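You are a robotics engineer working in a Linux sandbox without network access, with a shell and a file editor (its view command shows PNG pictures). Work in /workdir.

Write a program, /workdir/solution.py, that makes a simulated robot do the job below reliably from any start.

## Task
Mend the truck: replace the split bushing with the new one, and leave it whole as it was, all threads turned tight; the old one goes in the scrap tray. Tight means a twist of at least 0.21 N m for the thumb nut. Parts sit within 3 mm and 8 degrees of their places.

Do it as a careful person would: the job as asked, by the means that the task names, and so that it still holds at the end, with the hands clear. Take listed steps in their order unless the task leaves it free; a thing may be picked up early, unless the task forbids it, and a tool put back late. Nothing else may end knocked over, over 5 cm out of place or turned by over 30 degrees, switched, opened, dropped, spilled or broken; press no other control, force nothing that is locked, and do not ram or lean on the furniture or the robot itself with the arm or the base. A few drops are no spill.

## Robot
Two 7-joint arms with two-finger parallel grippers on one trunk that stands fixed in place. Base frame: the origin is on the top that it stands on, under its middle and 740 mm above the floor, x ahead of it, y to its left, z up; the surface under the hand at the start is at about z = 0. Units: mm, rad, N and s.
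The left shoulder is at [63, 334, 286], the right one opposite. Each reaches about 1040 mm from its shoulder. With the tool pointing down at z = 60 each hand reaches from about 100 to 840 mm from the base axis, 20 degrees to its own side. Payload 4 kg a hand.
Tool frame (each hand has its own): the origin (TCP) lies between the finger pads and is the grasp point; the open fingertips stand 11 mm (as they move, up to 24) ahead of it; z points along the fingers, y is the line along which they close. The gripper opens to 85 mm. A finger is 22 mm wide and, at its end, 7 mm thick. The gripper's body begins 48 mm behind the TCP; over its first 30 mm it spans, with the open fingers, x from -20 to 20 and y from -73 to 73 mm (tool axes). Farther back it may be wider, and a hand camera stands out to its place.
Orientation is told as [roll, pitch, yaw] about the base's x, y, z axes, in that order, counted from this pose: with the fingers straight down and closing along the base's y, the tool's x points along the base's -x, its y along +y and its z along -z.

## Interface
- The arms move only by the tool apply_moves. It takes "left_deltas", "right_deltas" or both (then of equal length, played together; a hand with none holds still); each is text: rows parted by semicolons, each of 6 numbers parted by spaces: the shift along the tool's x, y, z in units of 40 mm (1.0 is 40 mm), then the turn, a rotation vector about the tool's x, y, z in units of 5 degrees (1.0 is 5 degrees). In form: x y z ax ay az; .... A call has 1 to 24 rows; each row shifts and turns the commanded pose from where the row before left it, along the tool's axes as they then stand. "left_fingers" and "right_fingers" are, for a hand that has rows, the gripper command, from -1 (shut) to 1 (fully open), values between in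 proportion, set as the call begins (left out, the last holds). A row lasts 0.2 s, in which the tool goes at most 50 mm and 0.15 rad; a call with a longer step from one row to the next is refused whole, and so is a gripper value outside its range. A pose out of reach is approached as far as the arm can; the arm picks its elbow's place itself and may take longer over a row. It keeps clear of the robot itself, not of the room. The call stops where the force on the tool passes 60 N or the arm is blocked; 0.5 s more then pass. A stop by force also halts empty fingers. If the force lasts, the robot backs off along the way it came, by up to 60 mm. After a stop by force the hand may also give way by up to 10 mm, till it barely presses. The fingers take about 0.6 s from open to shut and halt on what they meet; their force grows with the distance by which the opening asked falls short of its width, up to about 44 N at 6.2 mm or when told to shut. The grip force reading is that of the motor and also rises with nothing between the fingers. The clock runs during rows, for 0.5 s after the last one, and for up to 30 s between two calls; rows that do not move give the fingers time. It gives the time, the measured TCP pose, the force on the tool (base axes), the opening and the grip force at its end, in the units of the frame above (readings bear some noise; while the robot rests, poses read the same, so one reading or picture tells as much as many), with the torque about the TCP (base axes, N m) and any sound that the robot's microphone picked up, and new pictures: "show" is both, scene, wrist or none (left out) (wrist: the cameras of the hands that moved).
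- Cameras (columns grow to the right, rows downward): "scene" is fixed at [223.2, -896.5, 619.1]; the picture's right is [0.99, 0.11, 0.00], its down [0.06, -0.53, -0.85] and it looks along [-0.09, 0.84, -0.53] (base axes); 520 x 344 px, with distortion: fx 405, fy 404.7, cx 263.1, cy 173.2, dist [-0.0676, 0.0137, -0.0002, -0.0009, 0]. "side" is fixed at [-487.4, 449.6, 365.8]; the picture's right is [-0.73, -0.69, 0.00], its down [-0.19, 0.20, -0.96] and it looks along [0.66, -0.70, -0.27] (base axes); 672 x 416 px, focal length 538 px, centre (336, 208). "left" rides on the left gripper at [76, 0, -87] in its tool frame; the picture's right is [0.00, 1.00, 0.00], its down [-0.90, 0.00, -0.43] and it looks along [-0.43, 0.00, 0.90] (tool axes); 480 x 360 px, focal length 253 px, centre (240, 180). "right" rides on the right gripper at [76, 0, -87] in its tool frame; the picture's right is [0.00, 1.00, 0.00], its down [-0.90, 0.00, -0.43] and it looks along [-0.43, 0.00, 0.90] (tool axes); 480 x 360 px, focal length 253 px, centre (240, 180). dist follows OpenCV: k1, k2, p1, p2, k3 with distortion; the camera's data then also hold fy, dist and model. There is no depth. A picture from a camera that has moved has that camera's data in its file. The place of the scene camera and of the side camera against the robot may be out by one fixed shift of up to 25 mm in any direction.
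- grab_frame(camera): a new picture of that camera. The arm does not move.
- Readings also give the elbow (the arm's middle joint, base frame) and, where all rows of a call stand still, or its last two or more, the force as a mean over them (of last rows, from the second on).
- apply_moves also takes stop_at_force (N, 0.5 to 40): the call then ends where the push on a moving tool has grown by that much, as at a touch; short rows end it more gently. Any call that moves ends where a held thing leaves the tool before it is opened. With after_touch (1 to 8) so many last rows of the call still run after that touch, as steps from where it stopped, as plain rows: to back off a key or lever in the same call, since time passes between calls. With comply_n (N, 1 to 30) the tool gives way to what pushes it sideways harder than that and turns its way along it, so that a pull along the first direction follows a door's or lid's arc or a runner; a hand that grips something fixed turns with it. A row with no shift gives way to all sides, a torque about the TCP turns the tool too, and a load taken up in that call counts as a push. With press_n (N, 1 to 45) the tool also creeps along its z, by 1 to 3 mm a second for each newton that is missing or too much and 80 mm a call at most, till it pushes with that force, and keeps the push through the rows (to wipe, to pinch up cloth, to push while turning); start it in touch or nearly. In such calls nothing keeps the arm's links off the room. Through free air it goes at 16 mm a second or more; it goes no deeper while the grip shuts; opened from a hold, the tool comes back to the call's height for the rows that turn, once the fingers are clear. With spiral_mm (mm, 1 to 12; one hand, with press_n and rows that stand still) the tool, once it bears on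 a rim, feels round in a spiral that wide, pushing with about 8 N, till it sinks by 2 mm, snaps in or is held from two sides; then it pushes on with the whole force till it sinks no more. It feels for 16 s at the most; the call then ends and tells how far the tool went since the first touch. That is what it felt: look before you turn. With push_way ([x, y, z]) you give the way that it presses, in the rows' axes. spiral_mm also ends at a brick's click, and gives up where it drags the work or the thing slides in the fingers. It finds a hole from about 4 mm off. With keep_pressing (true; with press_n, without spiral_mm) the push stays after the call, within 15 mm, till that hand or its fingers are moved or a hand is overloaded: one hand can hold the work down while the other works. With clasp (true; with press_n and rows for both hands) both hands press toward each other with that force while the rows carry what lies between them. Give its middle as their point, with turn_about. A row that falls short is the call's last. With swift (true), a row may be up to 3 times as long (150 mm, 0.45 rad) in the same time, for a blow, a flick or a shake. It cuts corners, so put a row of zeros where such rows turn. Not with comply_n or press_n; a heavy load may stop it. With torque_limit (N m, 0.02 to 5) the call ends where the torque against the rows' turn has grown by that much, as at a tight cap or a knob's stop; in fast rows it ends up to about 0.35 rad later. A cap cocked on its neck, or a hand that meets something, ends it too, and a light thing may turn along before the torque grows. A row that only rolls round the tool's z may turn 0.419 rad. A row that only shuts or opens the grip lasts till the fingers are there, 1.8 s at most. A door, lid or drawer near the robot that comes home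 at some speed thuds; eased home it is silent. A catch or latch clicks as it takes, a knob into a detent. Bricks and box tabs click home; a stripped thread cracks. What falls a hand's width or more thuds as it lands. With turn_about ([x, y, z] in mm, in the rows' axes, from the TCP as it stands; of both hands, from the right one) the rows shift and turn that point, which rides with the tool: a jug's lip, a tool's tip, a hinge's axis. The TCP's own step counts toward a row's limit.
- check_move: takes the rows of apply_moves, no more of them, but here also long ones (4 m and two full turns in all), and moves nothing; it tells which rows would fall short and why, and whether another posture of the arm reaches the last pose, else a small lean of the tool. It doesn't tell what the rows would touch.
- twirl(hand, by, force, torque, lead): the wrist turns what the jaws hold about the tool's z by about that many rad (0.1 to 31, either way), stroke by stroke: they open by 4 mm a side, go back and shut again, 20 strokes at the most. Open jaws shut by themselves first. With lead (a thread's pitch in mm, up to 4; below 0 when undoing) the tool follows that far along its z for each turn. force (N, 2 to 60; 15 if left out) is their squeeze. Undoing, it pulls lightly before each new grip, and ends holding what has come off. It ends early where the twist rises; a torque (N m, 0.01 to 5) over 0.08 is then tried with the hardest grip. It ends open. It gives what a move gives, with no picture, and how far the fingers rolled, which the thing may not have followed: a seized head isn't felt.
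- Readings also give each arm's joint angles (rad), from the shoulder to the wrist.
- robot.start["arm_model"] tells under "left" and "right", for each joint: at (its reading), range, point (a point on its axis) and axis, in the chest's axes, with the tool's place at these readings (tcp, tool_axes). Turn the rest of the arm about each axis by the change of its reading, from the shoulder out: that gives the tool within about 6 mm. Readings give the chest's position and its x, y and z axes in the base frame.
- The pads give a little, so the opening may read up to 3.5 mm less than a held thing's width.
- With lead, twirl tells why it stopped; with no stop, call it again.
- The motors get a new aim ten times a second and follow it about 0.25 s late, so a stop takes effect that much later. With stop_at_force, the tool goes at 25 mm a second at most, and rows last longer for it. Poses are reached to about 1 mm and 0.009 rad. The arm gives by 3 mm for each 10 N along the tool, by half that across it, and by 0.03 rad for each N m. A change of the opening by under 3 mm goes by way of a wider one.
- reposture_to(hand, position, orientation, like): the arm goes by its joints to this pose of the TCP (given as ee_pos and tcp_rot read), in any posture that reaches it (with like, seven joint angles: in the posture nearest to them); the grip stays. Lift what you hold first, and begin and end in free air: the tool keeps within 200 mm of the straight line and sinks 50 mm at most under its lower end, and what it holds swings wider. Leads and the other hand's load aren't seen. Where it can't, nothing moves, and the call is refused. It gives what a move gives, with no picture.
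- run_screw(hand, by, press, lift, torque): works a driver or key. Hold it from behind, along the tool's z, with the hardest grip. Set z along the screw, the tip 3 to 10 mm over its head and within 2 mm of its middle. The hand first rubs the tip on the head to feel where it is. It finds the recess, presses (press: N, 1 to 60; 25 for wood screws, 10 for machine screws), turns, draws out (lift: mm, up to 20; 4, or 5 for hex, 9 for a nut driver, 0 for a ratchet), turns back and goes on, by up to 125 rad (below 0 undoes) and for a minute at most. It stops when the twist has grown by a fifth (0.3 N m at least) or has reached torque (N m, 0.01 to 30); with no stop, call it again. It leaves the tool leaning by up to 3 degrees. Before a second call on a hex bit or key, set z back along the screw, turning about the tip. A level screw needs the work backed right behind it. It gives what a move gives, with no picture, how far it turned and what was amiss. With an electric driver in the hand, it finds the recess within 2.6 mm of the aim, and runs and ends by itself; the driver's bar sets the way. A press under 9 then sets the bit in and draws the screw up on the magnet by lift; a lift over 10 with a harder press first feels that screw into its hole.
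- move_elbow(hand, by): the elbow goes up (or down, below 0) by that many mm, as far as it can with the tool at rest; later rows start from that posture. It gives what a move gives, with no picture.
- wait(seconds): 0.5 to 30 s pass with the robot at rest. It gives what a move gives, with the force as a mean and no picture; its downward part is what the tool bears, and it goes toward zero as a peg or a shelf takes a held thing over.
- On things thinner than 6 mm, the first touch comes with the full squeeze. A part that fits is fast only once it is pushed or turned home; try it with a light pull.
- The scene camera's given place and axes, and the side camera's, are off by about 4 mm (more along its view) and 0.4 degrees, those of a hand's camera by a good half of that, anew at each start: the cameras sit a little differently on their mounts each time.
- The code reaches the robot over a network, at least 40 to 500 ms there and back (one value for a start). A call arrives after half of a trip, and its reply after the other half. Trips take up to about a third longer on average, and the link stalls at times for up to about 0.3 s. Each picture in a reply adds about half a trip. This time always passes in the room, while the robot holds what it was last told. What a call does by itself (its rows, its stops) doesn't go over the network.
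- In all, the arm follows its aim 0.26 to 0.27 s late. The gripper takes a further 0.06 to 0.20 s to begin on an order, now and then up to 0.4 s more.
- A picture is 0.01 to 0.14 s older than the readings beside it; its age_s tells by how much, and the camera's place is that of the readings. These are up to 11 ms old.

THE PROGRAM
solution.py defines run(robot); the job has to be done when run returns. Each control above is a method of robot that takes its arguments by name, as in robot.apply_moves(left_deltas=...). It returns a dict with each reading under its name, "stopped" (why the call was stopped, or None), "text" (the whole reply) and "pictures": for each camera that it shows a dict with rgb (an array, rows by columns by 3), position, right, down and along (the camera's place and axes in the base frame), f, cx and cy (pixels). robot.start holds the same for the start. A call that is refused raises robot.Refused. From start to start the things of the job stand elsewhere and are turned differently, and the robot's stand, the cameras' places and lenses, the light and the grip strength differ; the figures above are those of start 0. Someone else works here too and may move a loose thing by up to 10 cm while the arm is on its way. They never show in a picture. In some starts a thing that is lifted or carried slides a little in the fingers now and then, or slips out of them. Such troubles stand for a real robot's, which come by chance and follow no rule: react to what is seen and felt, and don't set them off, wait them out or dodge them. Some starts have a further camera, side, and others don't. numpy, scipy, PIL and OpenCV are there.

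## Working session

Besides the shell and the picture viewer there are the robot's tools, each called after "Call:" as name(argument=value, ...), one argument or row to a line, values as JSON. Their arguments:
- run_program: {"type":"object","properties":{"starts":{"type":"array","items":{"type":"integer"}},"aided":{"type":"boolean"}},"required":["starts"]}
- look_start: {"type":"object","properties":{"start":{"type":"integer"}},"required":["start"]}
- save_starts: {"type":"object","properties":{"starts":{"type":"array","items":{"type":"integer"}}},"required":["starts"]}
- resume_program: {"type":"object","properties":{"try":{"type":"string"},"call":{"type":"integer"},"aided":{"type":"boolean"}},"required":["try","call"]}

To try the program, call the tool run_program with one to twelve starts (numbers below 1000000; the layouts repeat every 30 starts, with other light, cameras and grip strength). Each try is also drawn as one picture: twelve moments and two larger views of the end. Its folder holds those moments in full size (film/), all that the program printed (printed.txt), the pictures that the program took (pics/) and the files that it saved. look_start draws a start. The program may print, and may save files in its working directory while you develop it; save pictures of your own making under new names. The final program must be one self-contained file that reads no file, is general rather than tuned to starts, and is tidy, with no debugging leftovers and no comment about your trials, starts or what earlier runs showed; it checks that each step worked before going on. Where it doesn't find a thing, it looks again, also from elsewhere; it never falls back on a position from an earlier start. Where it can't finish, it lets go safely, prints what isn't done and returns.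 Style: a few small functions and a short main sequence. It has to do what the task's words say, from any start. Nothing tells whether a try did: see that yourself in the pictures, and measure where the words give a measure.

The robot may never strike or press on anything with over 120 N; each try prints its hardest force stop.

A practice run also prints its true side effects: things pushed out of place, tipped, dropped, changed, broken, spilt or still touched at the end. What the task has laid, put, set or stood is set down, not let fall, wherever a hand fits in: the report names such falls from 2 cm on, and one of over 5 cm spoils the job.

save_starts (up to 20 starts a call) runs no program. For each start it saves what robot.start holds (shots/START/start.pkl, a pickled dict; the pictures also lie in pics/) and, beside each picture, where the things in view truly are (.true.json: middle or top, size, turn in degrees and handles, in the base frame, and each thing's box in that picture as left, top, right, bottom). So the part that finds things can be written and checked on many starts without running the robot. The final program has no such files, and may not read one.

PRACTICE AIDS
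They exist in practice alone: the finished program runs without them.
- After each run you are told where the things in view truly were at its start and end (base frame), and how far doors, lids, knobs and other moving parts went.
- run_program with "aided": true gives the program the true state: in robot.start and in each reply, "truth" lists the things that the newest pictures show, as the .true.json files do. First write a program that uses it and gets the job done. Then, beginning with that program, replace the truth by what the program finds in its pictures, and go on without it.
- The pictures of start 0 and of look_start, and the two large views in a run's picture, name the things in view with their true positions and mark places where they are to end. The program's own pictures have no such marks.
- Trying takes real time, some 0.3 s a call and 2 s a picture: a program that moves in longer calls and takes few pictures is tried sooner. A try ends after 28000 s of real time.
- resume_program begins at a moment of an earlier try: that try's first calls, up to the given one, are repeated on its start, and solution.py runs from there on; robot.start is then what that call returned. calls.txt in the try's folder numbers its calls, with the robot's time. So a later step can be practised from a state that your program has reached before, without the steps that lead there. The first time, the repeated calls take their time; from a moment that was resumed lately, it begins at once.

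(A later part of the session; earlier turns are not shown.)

```bash
cd /workdir && wc -l src/*.py && cat src/0_debug.py src/1_geo.py src/2_arm.py
```

```text
   34 src/0_debug.py
  124 src/1_geo.py
  179 src/2_arm.py
  111 src/3_view.py
  104 src/4_fit.py
  253 src/5_things.py
  512 src/6_job.py
 1317 total
import builtins, json, sys, warnings
warnings.filterwarnings("ignore", "Gimbal")
import numpy as np
np.set_printoptions(suppress=True, precision=2, linewidth=250)
LOG = sys.stdout if "dev/" in sys.argv[0] else open("log.txt", "w")
LOOKS = None
def log(*a):
    builtins.print(" ".join(map(str, a)).replace("np.float32", "").replace("np.float64", "").replace("array", ""), file=LOG, flush=True)
def print(*a):
    log("!!", *a)
    if LOG is not sys.stdout: builtins.print(*a)
def log_move(a, n):
    r = a.reply
    extra = [l[:130] for l in r["text"].split("\n") if l and not l.startswith(("left_", "right_", "chest", "time", "left joints allow", "right joints allow", "truth"))]
    yaw, tilt = yaw_and_tilt(a.pose[:3, :3])
    f = sys._getframe(2); names = []
    while f and len(names) < 2 and f.f_code.co_name != "run":
        if f.f_code.co_name not in ("<genexpr>", "move", "play", "go", "<lambda>", "feel"): names.append(f.f_code.co_name)
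        f = f.f_back
    log(f"{r['time']:6.1f} {'<'.join(names):20s} {a.side[0]}{n:3d} {a.position} e{(a.position - a.aim[:3, 3]).round(1)} y{yaw / DEG:.1f} t{np.linalg.norm(tilt) / DEG:.1f} F{a.force.round(1)} Tz{a.torque[2]} w{a.width} sw{a.swivel() / DEG:.0f} j{[round(x / DEG) for x in a.joints]}", in_hand(a), extra or "")
def show(p):
    return None if p is None else f"{p[:3, 3].round(1)} {Rotation.from_matrix(p[:3, :3]).as_euler('xyz', True).round(1)}"
def log_truth(arm, reply):
    global LOOKS
    LOOKS = LOOKS or open("looks.jsonl", "w")
    LOOKS.write(json.dumps(dict(side=arm.side, truth=reply.get("truth", []), err=list(arm.camera_error), pose=arm.pose.tolist(), load=arm.load and arm.load.name,
                                held=None if arm.held is None else arm.held.tolist(), caller=sys._getframe(2).f_code.co_name), default=str) + "\n"); LOOKS.flush()
    t = [f"{t['name'].split()[-1 if 'bush' not in t['name'] else 0]}{[round(x) for x in t['centre']]}y{t['yaw']:.0f}t{t['tilt']}" for t in reply.get("truth", []) if any(k in t["name"] for k in ("bushing", "nut", "washer", "hanger"))]
    log(f"       look", " ".join(t))
def in_hand(a):
    for t in a.reply.get("truth", []):
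        if a.load and t["name"] == a.load.name:
            return f"H{carry(inv(a.pose), t['centre']).round(1)}t{t['tilt']}"
    return ""
"""Replaces the split bushing of a skateboard truck and builds the truck up again.

Poses are 4x4 matrices in the base frame (mm, rad). Things are found in the hand cameras'
pictures, by fitting their edges.
"""
import contextlib
import functools
import itertools
import math

import cv2
import numpy as np
from numpy.linalg import inv, norm
from scipy import ndimage
from scipy.signal import fftconvolve
from scipy.spatial.transform import Rotation

TAU = 2 * math.pi
DEG = math.pi / 180
X, Y, UP = np.eye(3)
DOWN = np.diag([-1.0, 1.0, -1.0])
STILL = np.zeros(6)

# The robot: link lengths, the shut fingertips' lead, and points on the hand's hull (tool frame).
WRIST, UPPER_ARM, FOREARM, TIPS = 310.0, 421.0, 314.0, 23.9
HAND = np.array([(x, side * y, z) for side in (-1, 1) for xs, y, z in (
    ((-11, 11), 22, 22), ((-15, 15), 50, -12), ((-25, 0, 25), 73, -50), ((60, 100), 45, -75), ((100,), 10, -75),
    *((xs, y, z) for z in range(-310, -100, 40) for xs, y in (((-50, 50), 10), ((-30, 30), 40)))) for x in xs])

# The truck: heights on the kingpin, its thread, and the axle as seen from the hanger's ring.
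PIN_TOP, THREAD_TOP, PITCH, HOLE = 94.6, 88.0, 1.5, 4.85
AXLE = np.array([32.8, 0.0, 11.5])
TIGHT = 0.33

# The wrist's roll at the two ends of a stroke on the nut.
WOUND, UNWOUND = 300 * DEG, 60 * DEG

# How far from a guessed outline an edge is sought (pixels), round by round.
NEAR = (5, 4, 3, 2.5, 2, 1.5, 1.5)
FAR = (14, 14, 10, 10, 7) + NEAR


class Failure(Exception):
    """The job cannot go on."""


class Trouble(Failure):
    """A step did not work and may be tried again."""


def turn(vector):
    return Rotation.from_rotvec(np.array(vector, float)).as_matrix()


def way(angle):
    return np.array([math.cos(angle), math.sin(angle), 0.0])


def frame(position=(0, 0, 0), axes=np.eye(3)):
    pose = np.eye(4)
    pose[:3, :3], pose[:3, 3] = axes, position
    return pose


def shifted(pose, shift):
    return frame(pose[:3, 3] + shift, pose[:3, :3])


def at_height(pose, z):
    return shifted(pose, (z - pose[2, 3]) * UP)


def backed(tool, distance):
    return shifted(tool, -distance * tool[:3, 2])


def spun(pose, angle):
    return pose @ frame(axes=turn(UP * angle))


def spins(angles):
    return [spun(np.eye(4), angle) for angle in angles]


def carry(pose, points):
    return np.asarray(points, float) @ pose[:3, :3].T + pose[:3, 3]


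def step_of(row):
    return frame(row[:3], turn(row[3:]))


def row_between(start, end):
    step = inv(start) @ end
    return np.r_[step[:3, 3], Rotation.from_matrix(step[:3, :3]).as_rotvec()]


def rows_along(poses):
    return [row_between(start, end) for start, end in zip(poses, poses[1:])]


def alike(pose, other, distance, angle):
    row = row_between(pose, other)
    return norm(row[:3]) < distance and norm(row[3:]) < angle


def attitude(yaw, lean=0.0):
    """Tool axes with the fingers down, leaning about their closing line (camera side up)."""
    return turn(UP * yaw) @ turn(Y * lean) @ DOWN


def yaw_and_tilt(axes):
    hinge = np.cross(-UP, axes[:, 2])
    tilt = hinge / max(norm(hinge), 1e-9) * math.atan2(norm(hinge), -axes[2, 2])
    level = turn(-tilt) @ axes
    return math.atan2(-level[1, 0], -level[0, 0]), tilt


def arm_pitches(radius, height):
    """How far upper arm and forearm point above the level, for a wrist at this place from the shoulder."""
    span, pitch = math.hypot(radius, height), math.atan2(height, radius)
    upper, fore = (math.acos(np.clip((a**2 + span**2 - b**2) / (2 * a * span), -1, 1))
                   for a, b in ((UPPER_ARM, FOREARM), (FOREARM, UPPER_ARM)))
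    return pitch + upper, pitch - fore


class Arm:
    """One arm: its readings, the pose that it was last told to take, what it holds, and its moves."""

    def __init__(self, robot, side):
        self.robot, self.side = robot, side
        self.shoulder = np.array([60.0, 330.0 if side == "left" else -330.0, 286.0])
        self.camera_error = STILL
        self.load = self.held = None
        self.read(robot.start)
        self.aim = self.pose
        self.home = at_height(self.pose, max(self.position[2], 350))
        self.tucked = self.from_polar(np.r_[270, self.polar(self.home)[1:]])

    def read(self, reply):
        def value(name):
            return np.array(reply[f"{self.side}_{name}"], float)
        self.reply = reply
        self.position, self.width, self.elbow = value("ee_pos"), float(value("width")), value("elbow")
        self.pose = frame(self.position, Rotation.from_euler("xyz", value("tcp_rot")).as_matrix() @ DOWN)
        self.joints, self.force = value("joint angles"), value("ft_force")
        self.torque = value("torque")  #DEBUG

    def load_height(self):
        return (self.pose @ self.held)[2, 3]

    def look(self):
        reply = self.robot.grab_frame(camera=self.side)
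        log_truth(self, reply)  #DEBUG
        return View(reply["pictures"][self.side], self.camera_error)

    def polar(self, pose):
        """The wrist's place about the shoulder (radius, bearing, height), the hand's roll and its tilt."""
        wrist = pose[:3, 3] - WRIST * pose[:3, 2] - self.shoulder
        bearing = math.atan2(wrist[1], wrist[0])
        yaw, tilt = yaw_and_tilt(pose[:3, :3])
        return np.r_[math.hypot(*wrist[:2]), bearing, wrist[2], (yaw - bearing) % TAU, tilt]

    def from_polar(self, p):
        axes = turn(p[4:]) @ attitude(p[1] + p[3])
        return frame(self.shoulder + p[0] * way(p[1]) + p[2] * UP + WRIST * axes[:, 2], axes)

    def upright(self, position, roll):
        """The tool's pose with the fingers straight down and the wrist rolled this far."""
        return frame(position, attitude(self.polar(frame(position, DOWN))[1] + roll))

    def reaches(self, pose):
        radius, bearing, height, roll = self.polar(pose)[:4]
        span = math.hypot(radius, height)
        if not (252 < span < 715 and radius > 150 and 28 * DEG < roll < 332 * DEG and abs(bearing) < 2.4):
            return False
        pitch = arm_pitches(radius, height)[1]
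        return (math.cos(pitch) * way(bearing) + math.sin(pitch) * UP) @ pose[:3, 2] > math.cos(1.95)

    def raised(self, pose, z):
        """The pose lifted to this height, or as near to it as the arm gets."""
        return next((at_height(pose, h) for h in np.arange(z, pose[2, 3], -15) if self.reaches(at_height(pose, h))), pose)

    def path(self, start, end, step=45.0):
        """Poses from start to end, round the shoulder and within the wrist's range."""
        a, b = self.polar(start), self.polar(end)
        count = max(1, math.ceil(norm(end[:3, 3] - start[:3, 3]) / step))
        while True:
            poses = [self.from_polar(a + (b - a) * i / count) for i in range(count + 1)]
            rows = np.array(rows_along(poses))
            excess = max(norm(rows[:, :3], axis=1).max() / step, norm(rows[:, 3:], axis=1).max() / 0.145)
            if excess < 1.001:
                return poses
            count = math.ceil(count * excess)

    def deltas(self, rows):
        unit = np.repeat([40.0, 5 * DEG], 3)
        return {f"{self.side}_deltas": "; ".join(" ".join(f"{v:.6f}" for v in row / unit) for row in rows)}

    def crowds(self, pose):
        """Whether this arm's hand is in the way of the other one's at that pose."""
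        return min(norm((backed(pose, back) - self.pose)[:2, 3]) for back in (0, WRIST)) < 190

    def can_follow(self, waypoints, other):
        poses = [self.aim]
        for waypoint in waypoints:
            leg = self.path(poses[-1], waypoint)[1:]
            if any(map(other.crowds, leg)):
                return False
            poses += leg[::-math.ceil(len(leg) * len(waypoints) / 24)][::-1]
        text = self.robot.check_move(**self.deltas(rows_along(poses)))["text"]
        log("       check", show(waypoints[-1]), text.split("\n")[-1][:160])  #DEBUG
        return "fall short" not in text

    def play(self, rows, **options):
        """Runs the rows and tells whether they were stopped or fell short."""
        self.read(self.robot.apply_moves(**self.deltas(rows), **options))
        for row in rows:
            self.aim = self.aim @ step_of(row)
        stopped = bool(self.reply["stopped"]) or "as far as the arm can" in self.reply["text"]
        log_move(self, len(rows))  #DEBUG
        if stopped:
            self.aim = self.pose
        elif np.any(rows) and norm(self.force[:2]) < 2 and -6 < self.force[2] < 2:
            self.aim = self.aim @ step_of(0.3 * row_between(self.aim, self.pose))
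        if self.load and (self.width < self.load.width - 7 or "left the tool" in self.reply["text"]):
            part = self.load
            self.release(part)
            raise Trouble(f"the {part.name} has slipped out of the fingers")
        return stopped

    def move(self, target, step=45.0, **options):
        rows = rows_along(self.path(self.aim, target, step)) + [STILL]
        return any(self.play(rows[i:i + 24], **options) for i in range(0, len(rows), 24))

    def feel(self, target, force, step=4.0):
        """Moves slowly towards the target and tells whether a touch ended that."""
        return self.move(target, step, stop_at_force=force)

    def slide(self, rise, force, step):
        """Feels its way up or down, past brief rubs and giving way sideways; tells whether it got through."""
        goal = self.aim[2, 3] + rise
        for _ in range(8):
            before = self.position[2]
            if not self.feel(at_height(shifted(self.aim, np.clip(0.3 * self.force, -1, 1)), goal), force, step):
                return True
            if abs(self.position[2] - before) < 1.5:
                break
        return False

    def wiggle(self, radius, press):
        """Circles once or twice while bearing down, and tells how far the tool has sunk by that."""
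        before = self.position[2]
        shifts = [radius * min(i / 5, 1, 10 - i / 2) * way(i * TAU / 8) - press * min(i / 8, 1) * UP for i in range(21)]
        poses = [shifted(self.aim, shift) for shift in shifts]
        self.play(rows_along(poses) + [STILL] * 3)
        return before - self.position[2]

    def go(self, target, step=45.0, within=4.0):
        for _ in range(3):
            if alike(self.pose, target, within, within * 0.7 * DEG):
                return
            self.move(target, step)
        if not alike(self.pose, target, 4.0, 3 * DEG):
            raise Trouble(f"the {self.side} hand does not get to {target[:3, 3].round()}")

    def roll(self, angle, **options):
        """Turns the tool about its z; a positive angle winds a nut on."""
        count = max(1, math.ceil(abs(angle) / 0.25))
        return self.play([np.r_[0, 0, 0, 0, 0, angle / count]] * count, **options)

    def fingers(self, width):
        self.play([STILL], **{f"{self.side}_fingers": width / 42.5 - 1})

    def shut_on(self, part):
        """Squeezes the part fully, but leaves too wide a gap to catch the kingpin if the part is gone."""
        self.fingers(part.width - 9)
        return abs(self.width - part.width) < 2.2

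    def release(self, part):
        """Opens the fingers and draws them clear of the part."""
        if self.load:
            part.pose, self.load = self.pose @ self.held, None
        self.fingers(part.opening)
        self.move(part.clear(self.aim, 60), 20)

    def swivel(self):  #DEBUG
        line = self.position - WRIST * self.pose[:3, 2] - self.shoulder  #DEBUG
        aside, elbow = np.cross(UP, line) / norm(line[:2]), self.elbow - self.shoulder  #DEBUG
        return math.atan2(elbow @ aside, elbow @ np.cross(line / norm(line), aside))  #DEBUG

    def settle(self):
        """Brings the elbow back over the line from shoulder to wrist, where it has drifted aside."""
        if abs(self.joints[2]) < 0.6:
            return
        radius, bearing, height, roll = self.polar(self.aim)[:4]
        upper, fore = arm_pitches(radius, height)
        mirror = -1 if self.side == "left" else 1
        like = [mirror * bearing, math.pi / 2 - upper, 0, upper - fore, 0, math.pi / 2 + fore, mirror * (roll - math.pi)]
        angles = Rotation.from_matrix(self.aim[:3, :3] @ DOWN).as_euler("xyz")
        with contextlib.suppress(self.robot.Refused):
            self.read(self.robot.reposture_to(hand=self.side, position=self.aim[:3, 3].tolist(), orientation=angles.tolist(), like=like))
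            log_move(self, 0)  #DEBUG
```

```bash
cd /workdir && cat src/3_view.py src/4_fit.py
```

```text
class View:
    """A picture of a hand camera with masks of its colours, and the camera's corrected pose."""

    def __init__(self, picture, error):
        axes = np.c_[picture["right"], picture["down"], picture["along"]]
        self.pose = frame(picture["position"], Rotation.from_matrix(axes).as_matrix()) @ step_of(error)
        self.focal, self.centre = picture["f"], np.array([picture["cx"], picture["cy"]]) - 0.5
        rgb = cv2.GaussianBlur(picture["rgb"].astype(np.float32), (0, 0), 0.7)
        self.tone = np.sqrt(rgb)
        hue, saturation, value = cv2.split(cv2.cvtColor(rgb, cv2.COLOR_RGB2HSV))
        self.table = table_mask(rgb)
        light = value / np.median(value[self.table] if self.table.any() else value)
        warm = (hue > 17) & (hue < 52)
        self.orange, self.wood = warm & (saturation > 0.62), warm & (saturation > 0.33)
        self.brown = self.wood & (saturation < 0.75) & (light < 1.3)
        self.red = ((hue < 17) | (hue > 340)) & (saturation > 0.42)
        self.teal = (hue > 115) & (hue < 185) & (saturation > 0.2) & ~self.table
        self.black = (light < 0.55) | ((saturation < 0.45) & (light < 1.3) & ~self.table)
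        self.steel = (light > 0.45) & (saturation < 0.5)

    def project(self, points):
        local = (points - self.pose[:3, 3]) @ self.pose[:3, :3]
        return self.centre + self.focal * local[..., :2] / np.maximum(local[..., 2:], 1.0)

    def onto_level(self, pixels, z):
        rays = np.insert((np.atleast_2d(pixels) - self.centre) / self.focal, 2, 1.0, axis=1) @ self.pose[:3, :3].T
        return self.pose[:3, 3] + rays * (z - self.pose[2, 3]) / np.minimum(rays[:, 2:], -0.05)


def sample(image, pixels, outside=0.0):
    flat = np.clip(pixels.reshape(-1, pixels.shape[-2], 2), -9, 9999).astype(np.float32)
    values = cv2.remap(image.astype(np.float32, copy=False), flat, None, cv2.INTER_LINEAR, borderValue=[outside] * 3)
    return values.reshape(pixels.shape[:-1] + image.shape[2:])


def opened(mask, size=5):
    return cv2.morphologyEx(mask.astype(np.uint8), cv2.MORPH_OPEN, np.ones((size, size))) > 0


def table_mask(rgb):
    """The pixels that show the bare table: smooth patches that are more blue-green than the floor."""
    logs = np.log(cv2.GaussianBlur(rgb, (0, 0), 1.2) + 4)
    channels = logs @ np.array([(-1.35, 1.7, -0.35), (-0.5, 1, -0.5), (0, 1, 0)]).T
    labels, count = ndimage.label(opened(norm(np.gradient(logs, axis=(0, 1)), axis=(0, 3)) < 0.03))
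    index = np.arange(1, max(count, 1) + 1)
    area = ndimage.sum(labels > 0, labels, index)
    tint, green, light = (np.array(ndimage.median(channel, labels, index)) for channel in cv2.split(channels))
    main = (tint + 1.0 * ((area > 0.15 * area.max()) & (green < 0.2) & (light > 3.4))).argmax()
    like_main = (tint > tint[main] - 0.06) & (abs(green - green[main]) < 0.09) & (abs(light - light[main]) < 0.6)
    mask = np.r_[False, like_main & (area > 150)][labels] & (channels[..., 0] > tint[main] - 0.15)
    return ndimage.binary_dilation(opened(mask), iterations=2)


class Bench:
    """Maps of the table: where it is bare, and how high the things on it may be."""

    CELL, TOP = 10.0, 280.0
    CORNER = np.array([-300.0, -1000.0])
    CELLS = np.dstack(np.mgrid[0:130, 0:180]) * CELL + CORNER
    LEVELS = np.arange(0, TOP + 50, CELL)

    def __init__(self):
        self.seen_through = np.zeros((len(self.LEVELS), *self.CELLS.shape[:2]), bool)
        self.votes, self.low = np.zeros((2, *self.CELLS.shape[:2]))
        self.height = self.bare = self.inland = None

    def add(self, view):
        """Space is free where the table is seen through it; wood and the red tray are low."""
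        pixels = view.project(np.stack([np.insert(self.CELLS, 2, z, axis=2) for z in self.LEVELS]))
        table = sample(view.table, pixels, outside=-9)
        table[:, norm(self.CELLS - view.pose[:2, 3], axis=2) > 650] = -9
        clear_of_fingers = (table[0] >= 0) & (pixels[0, ..., 1] < 210)
        self.seen_through |= table > 0.9
        self.votes += np.where(table[0] > 0.5, 1.0, -0.6 * clear_of_fingers)
        self.low += (sample(view.wood | view.red, pixels[1]) - 0.4) * clear_of_fingers
        patches, count = ndimage.label(opened(self.votes > 0.5))
        sizes = np.bincount(patches.ravel()) * (np.arange(count + 1) > 0)
        self.bare = (sizes > 0.2 * sizes.max())[patches]
        outline = cv2.convexHull(np.argwhere(self.bare.T).astype(np.int32))
        on_table = cv2.fillConvexPoly(np.zeros(self.bare.shape, np.uint8), outline, 1) > 0
        self.inland = ndimage.distance_transform_edt(on_table) * self.CELL
        clear = ndimage.minimum_filter1d(self.seen_through, 4, axis=0, origin=-2)
        height = np.where(clear.any(0), np.minimum(self.LEVELS[clear.argmax(0)], self.TOP), self.TOP)
        low = ndimage.binary_dilation(ndimage.binary_opening(self.low > 0.2), iterations=2)
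        height = np.where(on_table & low & (self.votes < 0.5), np.minimum(height, 20), height)
        self.height = ndimage.maximum_filter(np.where(on_table, height, self.TOP), 3)

    def lower(self, pose, corner, opposite, height):
        """Notes that nothing unknown stands higher than this within a rectangle about the pose."""
        local = carry(inv(pose), np.insert(self.CELLS, 2, 0, axis=2))[..., :2]
        inside = ((local > corner) & (local < opposite)).all(2)
        self.height[inside] = np.minimum(self.height[inside], height)

    def viewpoints(self):
        """Places spread over the table, well away from its edges and any wall there."""
        places = []
        for place in self.CELLS[self.inland > 180]:
            if all(norm(place - other) > 240 for other in places):
                places.append(place)
        return [np.r_[place, 0] for place in places]

    def cells(self, points):
        cells = np.round((points[..., :2] - self.CORNER) / self.CELL).astype(int)
        return tuple(np.moveaxis(np.clip(cells, 0, np.array(self.votes.shape) - 1), -1, 0))

    def heights_of(self, points):
        heights = np.zeros(self.votes.shape)
        np.maximum.at(heights, self.cells(points), points[:, 2])
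        return ndimage.maximum_filter(heights, 3)


def rim(centre, normal, radius, hole=False):
    """Outline of a round face that looks along normal: gives points and tangents as seen from an eye."""
    centre, normal = np.array(centre, float), np.array(normal, float)
    angles = np.linspace(0, TAU, 36, endpoint=False)[:, None]
    spokes = np.cos(angles) * X + np.sin(angles) * np.cross(normal, X)

    def seen(eye):
        points = centre + radius * spokes
        visible = ((eye - points) @ normal > 0) | ((((eye - points) * spokes).sum(1) > 0) & (not hole))
        return points[visible], np.cross(normal, spokes)[visible]
    return seen


def barrel(start, end, radius, end_radius=None):
    """The two flanks of a cylinder or a slim cone, as seen from an eye."""
    line, radii = np.linspace(start, end, 9), np.linspace(radius, end_radius or radius, 9)[:, None]
    axis = (line[-1] - line[0]) / norm(line[-1] - line[0])

    def seen(eye):
        across = np.cross(axis, eye - line[0])
        distance = norm(across)
        if distance < 2 * radius:
            return np.zeros((2, 0, 3))
        towards, sine = np.cross(across, axis) / distance, radius / distance
        flanks = [line + radii * (sine * towards + side * math.sqrt(1 - sine**2) * across / distance) for side in (-1, 1)]
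        return np.concatenate(flanks), np.tile(axis, (2 * len(line), 1))
    return seen


def straight(start, end):
    line = np.linspace(start, end, 9)
    return lambda eye: (line, np.tile((line[-1] - line[0]) / norm(line[-1] - line[0]), (len(line), 1)))


def rectangle(left, right, half_width, z):
    """The straight stretches of a level rectangle's sides."""
    corners = np.array([(left, -half_width, z), (left, half_width, z), (right, half_width, z), (right, -half_width, z)])
    return [straight(0.85 * a + 0.15 * b, 0.15 * a + 0.85 * b) for a, b in zip(corners, np.roll(corners, 1, axis=0))]


def outline(view, shape, pose):
    """The shape's visible edge points (in its own frame), their pixels and the edges' normals there."""
    eye = carry(inv(pose), view.pose[:3, 3])
    points, tangents = map(np.concatenate, zip(*(edge(eye) for edge in shape)))
    pixels = view.project(carry(pose, points))
    along = view.project(carry(pose, points + 0.1 * tangents)) - pixels
    normals = along[:, ::-1] * [1, -1] / (norm(along, axis=1, keepdims=True) + 1e-9)
    inside = ((pixels > 3) & (pixels < 2 * view.centre - 3)).all(1)
    return points[inside], pixels[inside], normals[inside]


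def nearest_edges(view, pixels, normals, reach):
    """For each pixel, how far along its normal the picture has an edge, and how clear (0 to 1) that is."""
    offsets = np.arange(-reach - 1, reach + 1.01, 0.25)
    profiles = sample(view.tone, pixels[:, None] + offsets[:, None] * normals[:, None])
    slope = norm(profiles[:, 4:] - profiles[:, :-4], axis=2)
    peaks = (slope[:, 1:-1] >= slope[:, :-2]) & (slope[:, 1:-1] >= slope[:, 2:])
    offsets, slope = offsets[3:-3], slope[:, 1:-1] * peaks
    best = (np.sqrt(slope) * np.exp(-0.5 * (offsets / reach) ** 2)).argmax(1)
    strength = slope[np.arange(len(best)), best]
    return offsets[best], strength**2 / (strength**2 + 0.15**2)


def fit(views, shape, pose, leeway, camera_leeway=STILL, reaches=NEAR):
    """Moves the shape (and the camera on its mount) until its outline lies on the pictures' edges.

    The leeways tell how far off pose and camera may be, in mm and rad along their own axes.
    Gives the pose, the share of the outline that lies on an edge, and the camera's correction.
    """
    scale = np.r_[leeway, camera_leeway]
    change, support = np.zeros(12), 0.0

    def pixels_of(view, points, change):
        camera = view.pose @ inv(step_of(scale[6:] * change[6:])) @ inv(view.pose)
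        return view.project(carry(camera @ pose @ step_of(scale[:6] * change[:6]), points))

    for reach in reaches:
        slopes, gaps, weights = [], [], []
        for view in views:
            points, _, normals = outline(view, shape, pose @ step_of(scale[:6] * change[:6]))
            if len(points):
                pixels = pixels_of(view, points, change)
                gap, weight = nearest_edges(view, pixels, normals, reach)
                moves = [pixels_of(view, points, change + 1e-3 * unit) - pixels for unit in np.eye(12)]
                slopes.append((np.array(moves) * normals).sum(2).T * 1e3)
                gaps.append(gap), weights.append(weight)
        if not gaps:
            break
        slopes, gaps, weights = map(np.concatenate, (slopes, gaps, weights))
        support = np.sum(weights * (abs(gaps) < 0.9)) / max(len(gaps), 40)
        step = np.zeros(12)
        for _ in range(4):
            trust = weights / (1 + ((gaps - slopes @ step) / (0.3 * reach)) ** 2) ** 2 / (0.5 * reach) ** 2
            step = np.linalg.solve(slopes.T @ (trust[:, None] * slopes) + np.eye(12), slopes.T @ (trust * gaps) - change)
        change += step
    return pose @ step_of(scale[:6] * change[:6]), support, scale[6:] * change[6:]


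def best_fit(views, shape, guesses, leeway, reaches):
    """The best of the fits from several first guesses, and its support."""
    fits = [fit(views, shape, guess, leeway, reaches=reaches)[:2] for guess in guesses]
    return max(fits, key=lambda result: result[1], default=(None, 0.0))
```

```bash
cd /workdir && cat src/5_things.py
```

```text
def blobs(view, mask, level, least, most):
    """Boxes (middle, size, angle) on that level round a mask's patches with an area in this range (mm2)."""
    labels, count = ndimage.label(opened(mask))
    patches = [view.onto_level(np.argwhere(labels == i + 1)[:, ::-1], level)[:, :2] for i in range(count)]
    hulls = [cv2.convexHull(patch.astype(np.float32)) for patch in patches]
    return [cv2.minAreaRect(hull) for hull in hulls if least < cv2.contourArea(hull) < most]


def ring_faces(view, mask, plane, radius, half, least):
    """Places on a plane, within half pixels of its origin, that show a rim, a hole and this colour between."""
    step = 0.9 * norm(plane[:3, 3] - view.pose[:3, 3]) / view.focal
    grid = np.insert(np.dstack(np.mgrid[-half:half + 1, -half:half + 1]) * step, 2, 0, axis=2)
    pixels = view.project(carry(plane, grid))
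    down, across = np.gradient(sample(view.tone, pixels), axis=(0, 1))
    slopes = down + 1j * across
    edges = (slopes**2).sum(2) / ((abs(slopes) ** 2).sum(2) + 0.2**2)
    span = int(radius / step) + 4
    spokes = np.dot(np.dstack(np.mgrid[-span:span + 1, -span:span + 1]), (step, 1j * step))
    outer, inner = (np.exp(-((abs(spokes) - size) / step) ** 2) for size in (radius, HOLE))
    rims = (0.6 * outer / outer.sum() + 0.4 * inner / inner.sum()) * np.exp(-2j * np.angle(spokes))
    face = (abs(spokes) > HOLE + 1) & (abs(spokes) < radius - 1)
    coloured = fftconvolve(sample(mask, pixels), face / face.sum(), "same")
    score = fftconvolve(edges, rims, "same").real * np.minimum(coloured / 0.7, 1)
    peaks = (score == ndimage.maximum_filter(score, span)) & (score > least)
    return list(carry(plane, grid[peaks][np.argsort(-score[peaks])[:4]]))


def wheel_pairs(view, level):
    """Frames on the table midway between two teal wheels, with y along their axle, facing either way."""
    wheels = [np.r_[box[0], 0] for box in blobs(view, view.teal, level, 900, 9000)]
    return [frame((a + b) / 2, turn(UP * math.atan2(a[0] - b[0], b[1] - a[1])))
            for a in wheels for b in wheels if 140 < norm(a - b) < 220]


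def wheel_edges(middle):
    edges = []
    for out in (Y, -Y):
        edges += [barrel(middle + 80 * out, middle + 104 * out, 32.5), barrel(middle + 67 * out, middle + 70 * out, 10.4),
                  rim(middle + 70.7 * out, -out, 28.7, hole=True), rim(middle + 108.8 * out, out, 31.3)]
    return edges


class Thing:
    """Something to be found in pictures, from first guesses and by the fit of its edges."""

    pose, eye, tumbles, perched = None, None, 0, False
    leeway, least_support = (10, 10, 0, 0, 0, 0.1), 0.42

    def findings(self, views, doubt):
        """Poses that it may have, each with its support and the view that shows it."""
        return [(*fit([view], self.shape, guess, self.leeway, reaches=FAR)[:2], view)
                for view in views for guess in self.guesses(view)]

    def spot(self, views, doubt):
        """Takes the best supported pose, if any is good enough; doubt marks unlikely places down."""
        results = [(support - doubt(pose), pose, view) for pose, support, view in self.findings(views, doubt)]
        support, pose, view = max(results, key=lambda result: result[0], default=(0.0, None, None))
        log(f"       find {self.name} in {len(views)}:", sorted([round(float(r[0]), 2) for r in results])[::-1][:6], show(pose))  #DEBUG
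        if support > self.least_support:
            self.pose, self.eye = pose, view.pose[:3, 3]
        return support > self.least_support


class Truck(Thing):
    """The whole truck: origin on the table under the kingpin, x towards the axle."""

    name, axle = "truck", AXLE + 55 * UP
    shape = (wheel_edges(axle) + rectangle(-39.8, 89.6, 49.66, 16.5)
             + [rim(92.95 * UP, UP, 14.5), rim(PIN_TOP * UP, UP, 4.27, hole=True)])

    def guesses(self, view):
        return [pair @ frame(-AXLE[0] * X) for pair in wheel_pairs(view, self.axle[2])]


class Tray(Thing):
    name, floor = "scrap tray", 4.0
    shape = rectangle(-55, 55, 45, 28)

    def guesses(self, view):
        return [frame((*middle, 0), turn(UP * (angle + 90 * (size[1] > size[0])) * DEG))
                for middle, size, angle in blobs(view, view.red, 28, 5000, 16000)]

    def holds(self, part):
        return (abs(carry(inv(self.pose), part.pose[:3, 3])) < (52, 42, 25)).all()


class Hanger(Thing):
    """Origin under the middle of its ring, x towards the axle and the tail by which it is held."""

    name, seat, stop, width, opening, room = "wheel hanger", 55.0, 55.0, 23.5, 36.0, 25.0
    leeway, lean = (8, 8, 5, 0.03, 0.12, 0.1), 12.5 * DEG
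    pin_turns, pin_lean = (0.0,), 13 * DEG
    shape = wheel_edges(AXLE) + [rim(5.85 * UP, UP, 17.65, hole=True), rim(5.85 * UP, UP, 5.45, hole=True),
                                 straight((59.3, -9, 9.2), (59.3, 9, 9.2))]
    bulk = np.array([AXLE + (x, side * y, z) for x, z in ((-30, 10), (-15, 28), (15, 28), (30, 10), (0, -32))
                     for y in (72, 90, 108) for side in (-1, 1)]
                    + [AXLE + (0, y, 12) for y in range(-60, 61, 20)] + [(-12, 0, 6), (8, 0, 6), (55, 0, 10)])
    lying = frame(32.5 * UP, turn(Y * -24 * DEG)) @ frame(-AXLE)
    held = inv(frame(AXLE, attitude(0, lean)) @ frame((-26, 0, -4)))
    clear = staticmethod(backed)

    def guesses(self, view):
        rests = (self.lying, frame(self.seat * UP - AXLE[0] * X))
        return [self.pose] + [pair @ rest for rest in rests for pair in wheel_pairs(view, carry(rest, AXLE)[2])]

    def grips(self):
        """The ways to hold it: the tool's lean, the turns that leave it the same, and its pose in the tool."""
        return [(self.lean, spins([0]), self.held)]

    def in_hand(self, view, expected):
        """Its pose in the fingers, or None if it has slid there."""
        pose, support, _ = fit([view], self.shape, expected, (5, 1, 5, 0.02, 0.12, 0.02), reaches=FAR)
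        log(f"       grip {self.name} {support:.2f} {row_between(expected, pose)}")  #DEBUG
        return pose if support > 0.45 and alike(pose, expected, 4.5, 7 * DEG) else None


class Ring(Thing):
    """A round part with a hole: origin in the middle of its underside."""

    room, opening, least_support = 40.0, 42.0, 0.58
    turns, levels = np.arange(12) * 30 * DEG, (0, 14, 35, 55, 72, 88)

    def __init__(self, name, colour, seat, height, width, radii, sided=False, lift=1.2, pin_turns=turns, pin_lean=31 * DEG):
        self.name, self.colour, self.seat, self.stop, self.height, self.width = name, colour, seat, seat, height, width
        self.radii, self.sided, self.lift, self.pin_turns, self.pin_lean = radii, sided, lift, pin_turns, pin_lean
        self.shape = [rim((height - 0.2) * UP, UP, HOLE, hole=True), rim(0.2 * UP, -UP, HOLE, hole=True), *self.body()]
        self.bulk = np.array([(x, y, z) for x in (-9, 9) for y in (-9, 9) for z in (0, height)])
        self.rests = [np.eye(4), self.tilted(90 * DEG), frame(height * UP, turn(Y * math.pi))]

    def body(self):
        top, foot = (self.height - 0.4) * UP, 0.1 * UP
        return [rim(top, UP, self.radii[0]), rim(foot, -UP, self.radii[1]),
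                barrel(foot + UP, top - UP, self.width / 2, self.radii[0] if self.sided else None)]

    def tilted(self, angle):
        return frame(self.width / 2 * UP, turn(Y * angle)) @ frame(-self.height / 2 * UP)

    @property
    def tumbles(self):
        """By how many quarter turns it lies off upright."""
        return round(1 - self.pose[2, 2])

    @property
    def lying(self):
        """How to set it down: upright or, if it has tumbled, so that it settles a quarter turn nearer to that."""
        return self.tilted((90 * self.tumbles - 68) * DEG) if self.tumbles else self.rests[0]

    @property
    def level(self):
        return (self.pose @ inv(self.rests[self.tumbles]))[2, 3]

    @property
    def perched(self):
        """Whether it lies askew or up on the truck."""
        return self.level > 25 or abs(self.pose[2, 2] - self.rests[self.tumbles][2, 2]) > (0.005, 0.1)[self.tumbles % 2]

    @staticmethod
    def clear(tool, distance):
        return shifted(tool, distance * UP)

    def flat_guesses(self, view, levels, near=None):
        """Where it may lie flat: by its shape alone near a place, else also by its colour all over the view."""
        mask, middle, half = getattr(view, self.colour), view.centre, 300
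        if near is not None:
            mask, middle, half = np.ones(mask.shape), view.project(near), 30
        faces = zip(self.radii, self.rests[::2] if self.sided else self.rests[:1])
        return [frame(place - self.height * UP) @ rest for radius, rest in faces for level in levels for place in
                ring_faces(view, mask, frame(view.onto_level(middle, level + self.height)[0]), radius, half, 0.47)]

    def side_guesses(self, view):
        boxes = blobs(view, getattr(view, self.colour), self.width / 2, 200, 1500) if self.height > 10 else []
        return [frame((*box[0], 0), turn(UP * yaw)) @ self.rests[1]
                for box in boxes if norm(box[0] - view.pose[:2, 3]) < 250 for yaw in self.turns[:12 if self.sided else 6]]

    def refit(self, views, guess, tilt=0.0, reaches=NEAR):
        """The fit from a guess that lies flat or on its side; it may tilt from that by about so much."""
        leeway = (5, 5, 12, tilt, tilt, 0) if abs(guess[2, 2]) > 0.7 else (4, 6, 6, 0.3, tilt, 0)
        return fit(views, self.shape, guess, leeway, reaches=reaches)[:2]

    def candidates(self, view, doubt, levels):
        """Fits in one view, in rounds: where it last was, flat anywhere, and on its side."""
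        def fits(guesses, reaches=NEAR):
            return [(*self.refit([view], guess, 0, reaches), view) for guess in guesses if doubt(guess) < 0.3]

        if self.pose is not None:
            yield fits(self.flat_guesses(view, levels, carry(self.pose, self.height / 2 * UP)))
        yield fits(self.flat_guesses(view, levels))
        yield [(pose, support - 0.08, view) for pose, support, _ in fits(self.side_guesses(view), (7,) + NEAR)]

    def findings(self, views, doubt):
        if len(views) > 1:
            found = [result for view in views for results in self.candidates(view, doubt, self.levels) for result in results]
            return self.cross_checked(found, views)
        found = []
        if views and self.pose is not None and self.perched:
            return [(*fit(views, self.shape, self.pose, (2, 2, 1, 0.03, 0.03, 0))[:2], views[0])]
        for results in self.candidates(views[0], doubt, self.levels[:2]) if views else []:
            found += results
            if any(support - doubt(pose) > 0.78 for pose, support, _ in found):
                break
        return found

    def cross_checked(self, found, views):
        """The best distinct candidates, fitted to all views at once and rated by the two that show them best."""
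        distinct, results = [], []
        for pose, _, view in sorted(found, key=lambda result: -result[1]):
            if len(distinct) < 16 and not any(norm((pose - other)[:3, 3]) < 5 and pose[:3, 2] @ other[:3, 2] > 0.9 for other in distinct):
                distinct.append(pose)
                for tilt in (0.0, 0.25):
                    joint = self.refit(views, pose, tilt, FAR[2:])[0]
                    supports = sorted(fit([each], self.shape, joint, STILL, reaches=(1.5,))[1] for each in views)
                    results.append((joint, np.mean(supports[-2:]) - 0.3 * tilt, view))
        return results

    def bring_to(self, level):
        """Corrects the pose along the line of sight, so that it rests on this level."""
        line = self.pose[:3, 3] + self.height * self.pose[:3, 2] - self.eye
        self.pose = shifted(self.pose, line / line[2] * (level - self.level))

    def grip(self, lean, lift=None):
        """The tool's pose with the fingertips just above what the part rests on."""
        return backed(frame(((lift or self.lift) + 11 * abs(math.sin(lean))) * UP, attitude(0, lean)), TIPS)

    def grips(self):
        """As for the hanger; a tumbled ring is held so that the hand can tip it over."""
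        turns = spins(self.turns)
        if self.tumbles == 1:
            turns = turns[:1] + [frame(self.height * UP, turn(X * math.pi))] * (not self.sided)
        if self.tumbles:
            return [(lean, turns, inv(spin @ self.grip(lean, 2)) @ self.rests[self.tumbles])
                    for lean, spin in zip(np.array([-8, -22, 32]) * DEG, spins([math.pi, math.pi, 0]))]
        return [(lean, turns, inv(self.grip(lean))) for lean in np.array([0, 5, -5, 10, -10, 20, -20, 30, -30]) * DEG
                if self.lift + 11 * abs(math.sin(lean)) < self.height - 3]

    def in_hand(self, view, expected):
        """Its pose in the fingers, or None if it has slid there."""
        top = expected @ frame(self.height * UP)
        faces = ring_faces(view, np.ones(view.table.shape), top, self.radii[0], 65, 0.3)
        log(f"       grip {self.name}", [carry(inv(top), f).round(1)[:2] for f in faces])  #DEBUG
        if not faces or norm(faces[0] - top[:3, 3]) > 3.2:
            return None
        return fit([view], self.shape, shifted(expected, faces[0] - top[:3, 3]), (1, 0.5, 0.3, 0, 0.02, 0), reaches=NEAR[2:])[0]


class Nut(Ring):
    """A knurled head on a narrow collar, which shows only from the side and from below."""

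    def body(self):
        collar = rim(0.3 * UP, -UP, self.radii[1])
        return [rim(14.9 * UP, UP, self.radii[0]), rim(5.2 * UP, -UP, 14.3), barrel(6 * UP, 14 * UP, self.width / 2),
                lambda eye: collar(eye) if eye[2] < 0.45 * norm(eye) else np.zeros((2, 0, 3))]
```

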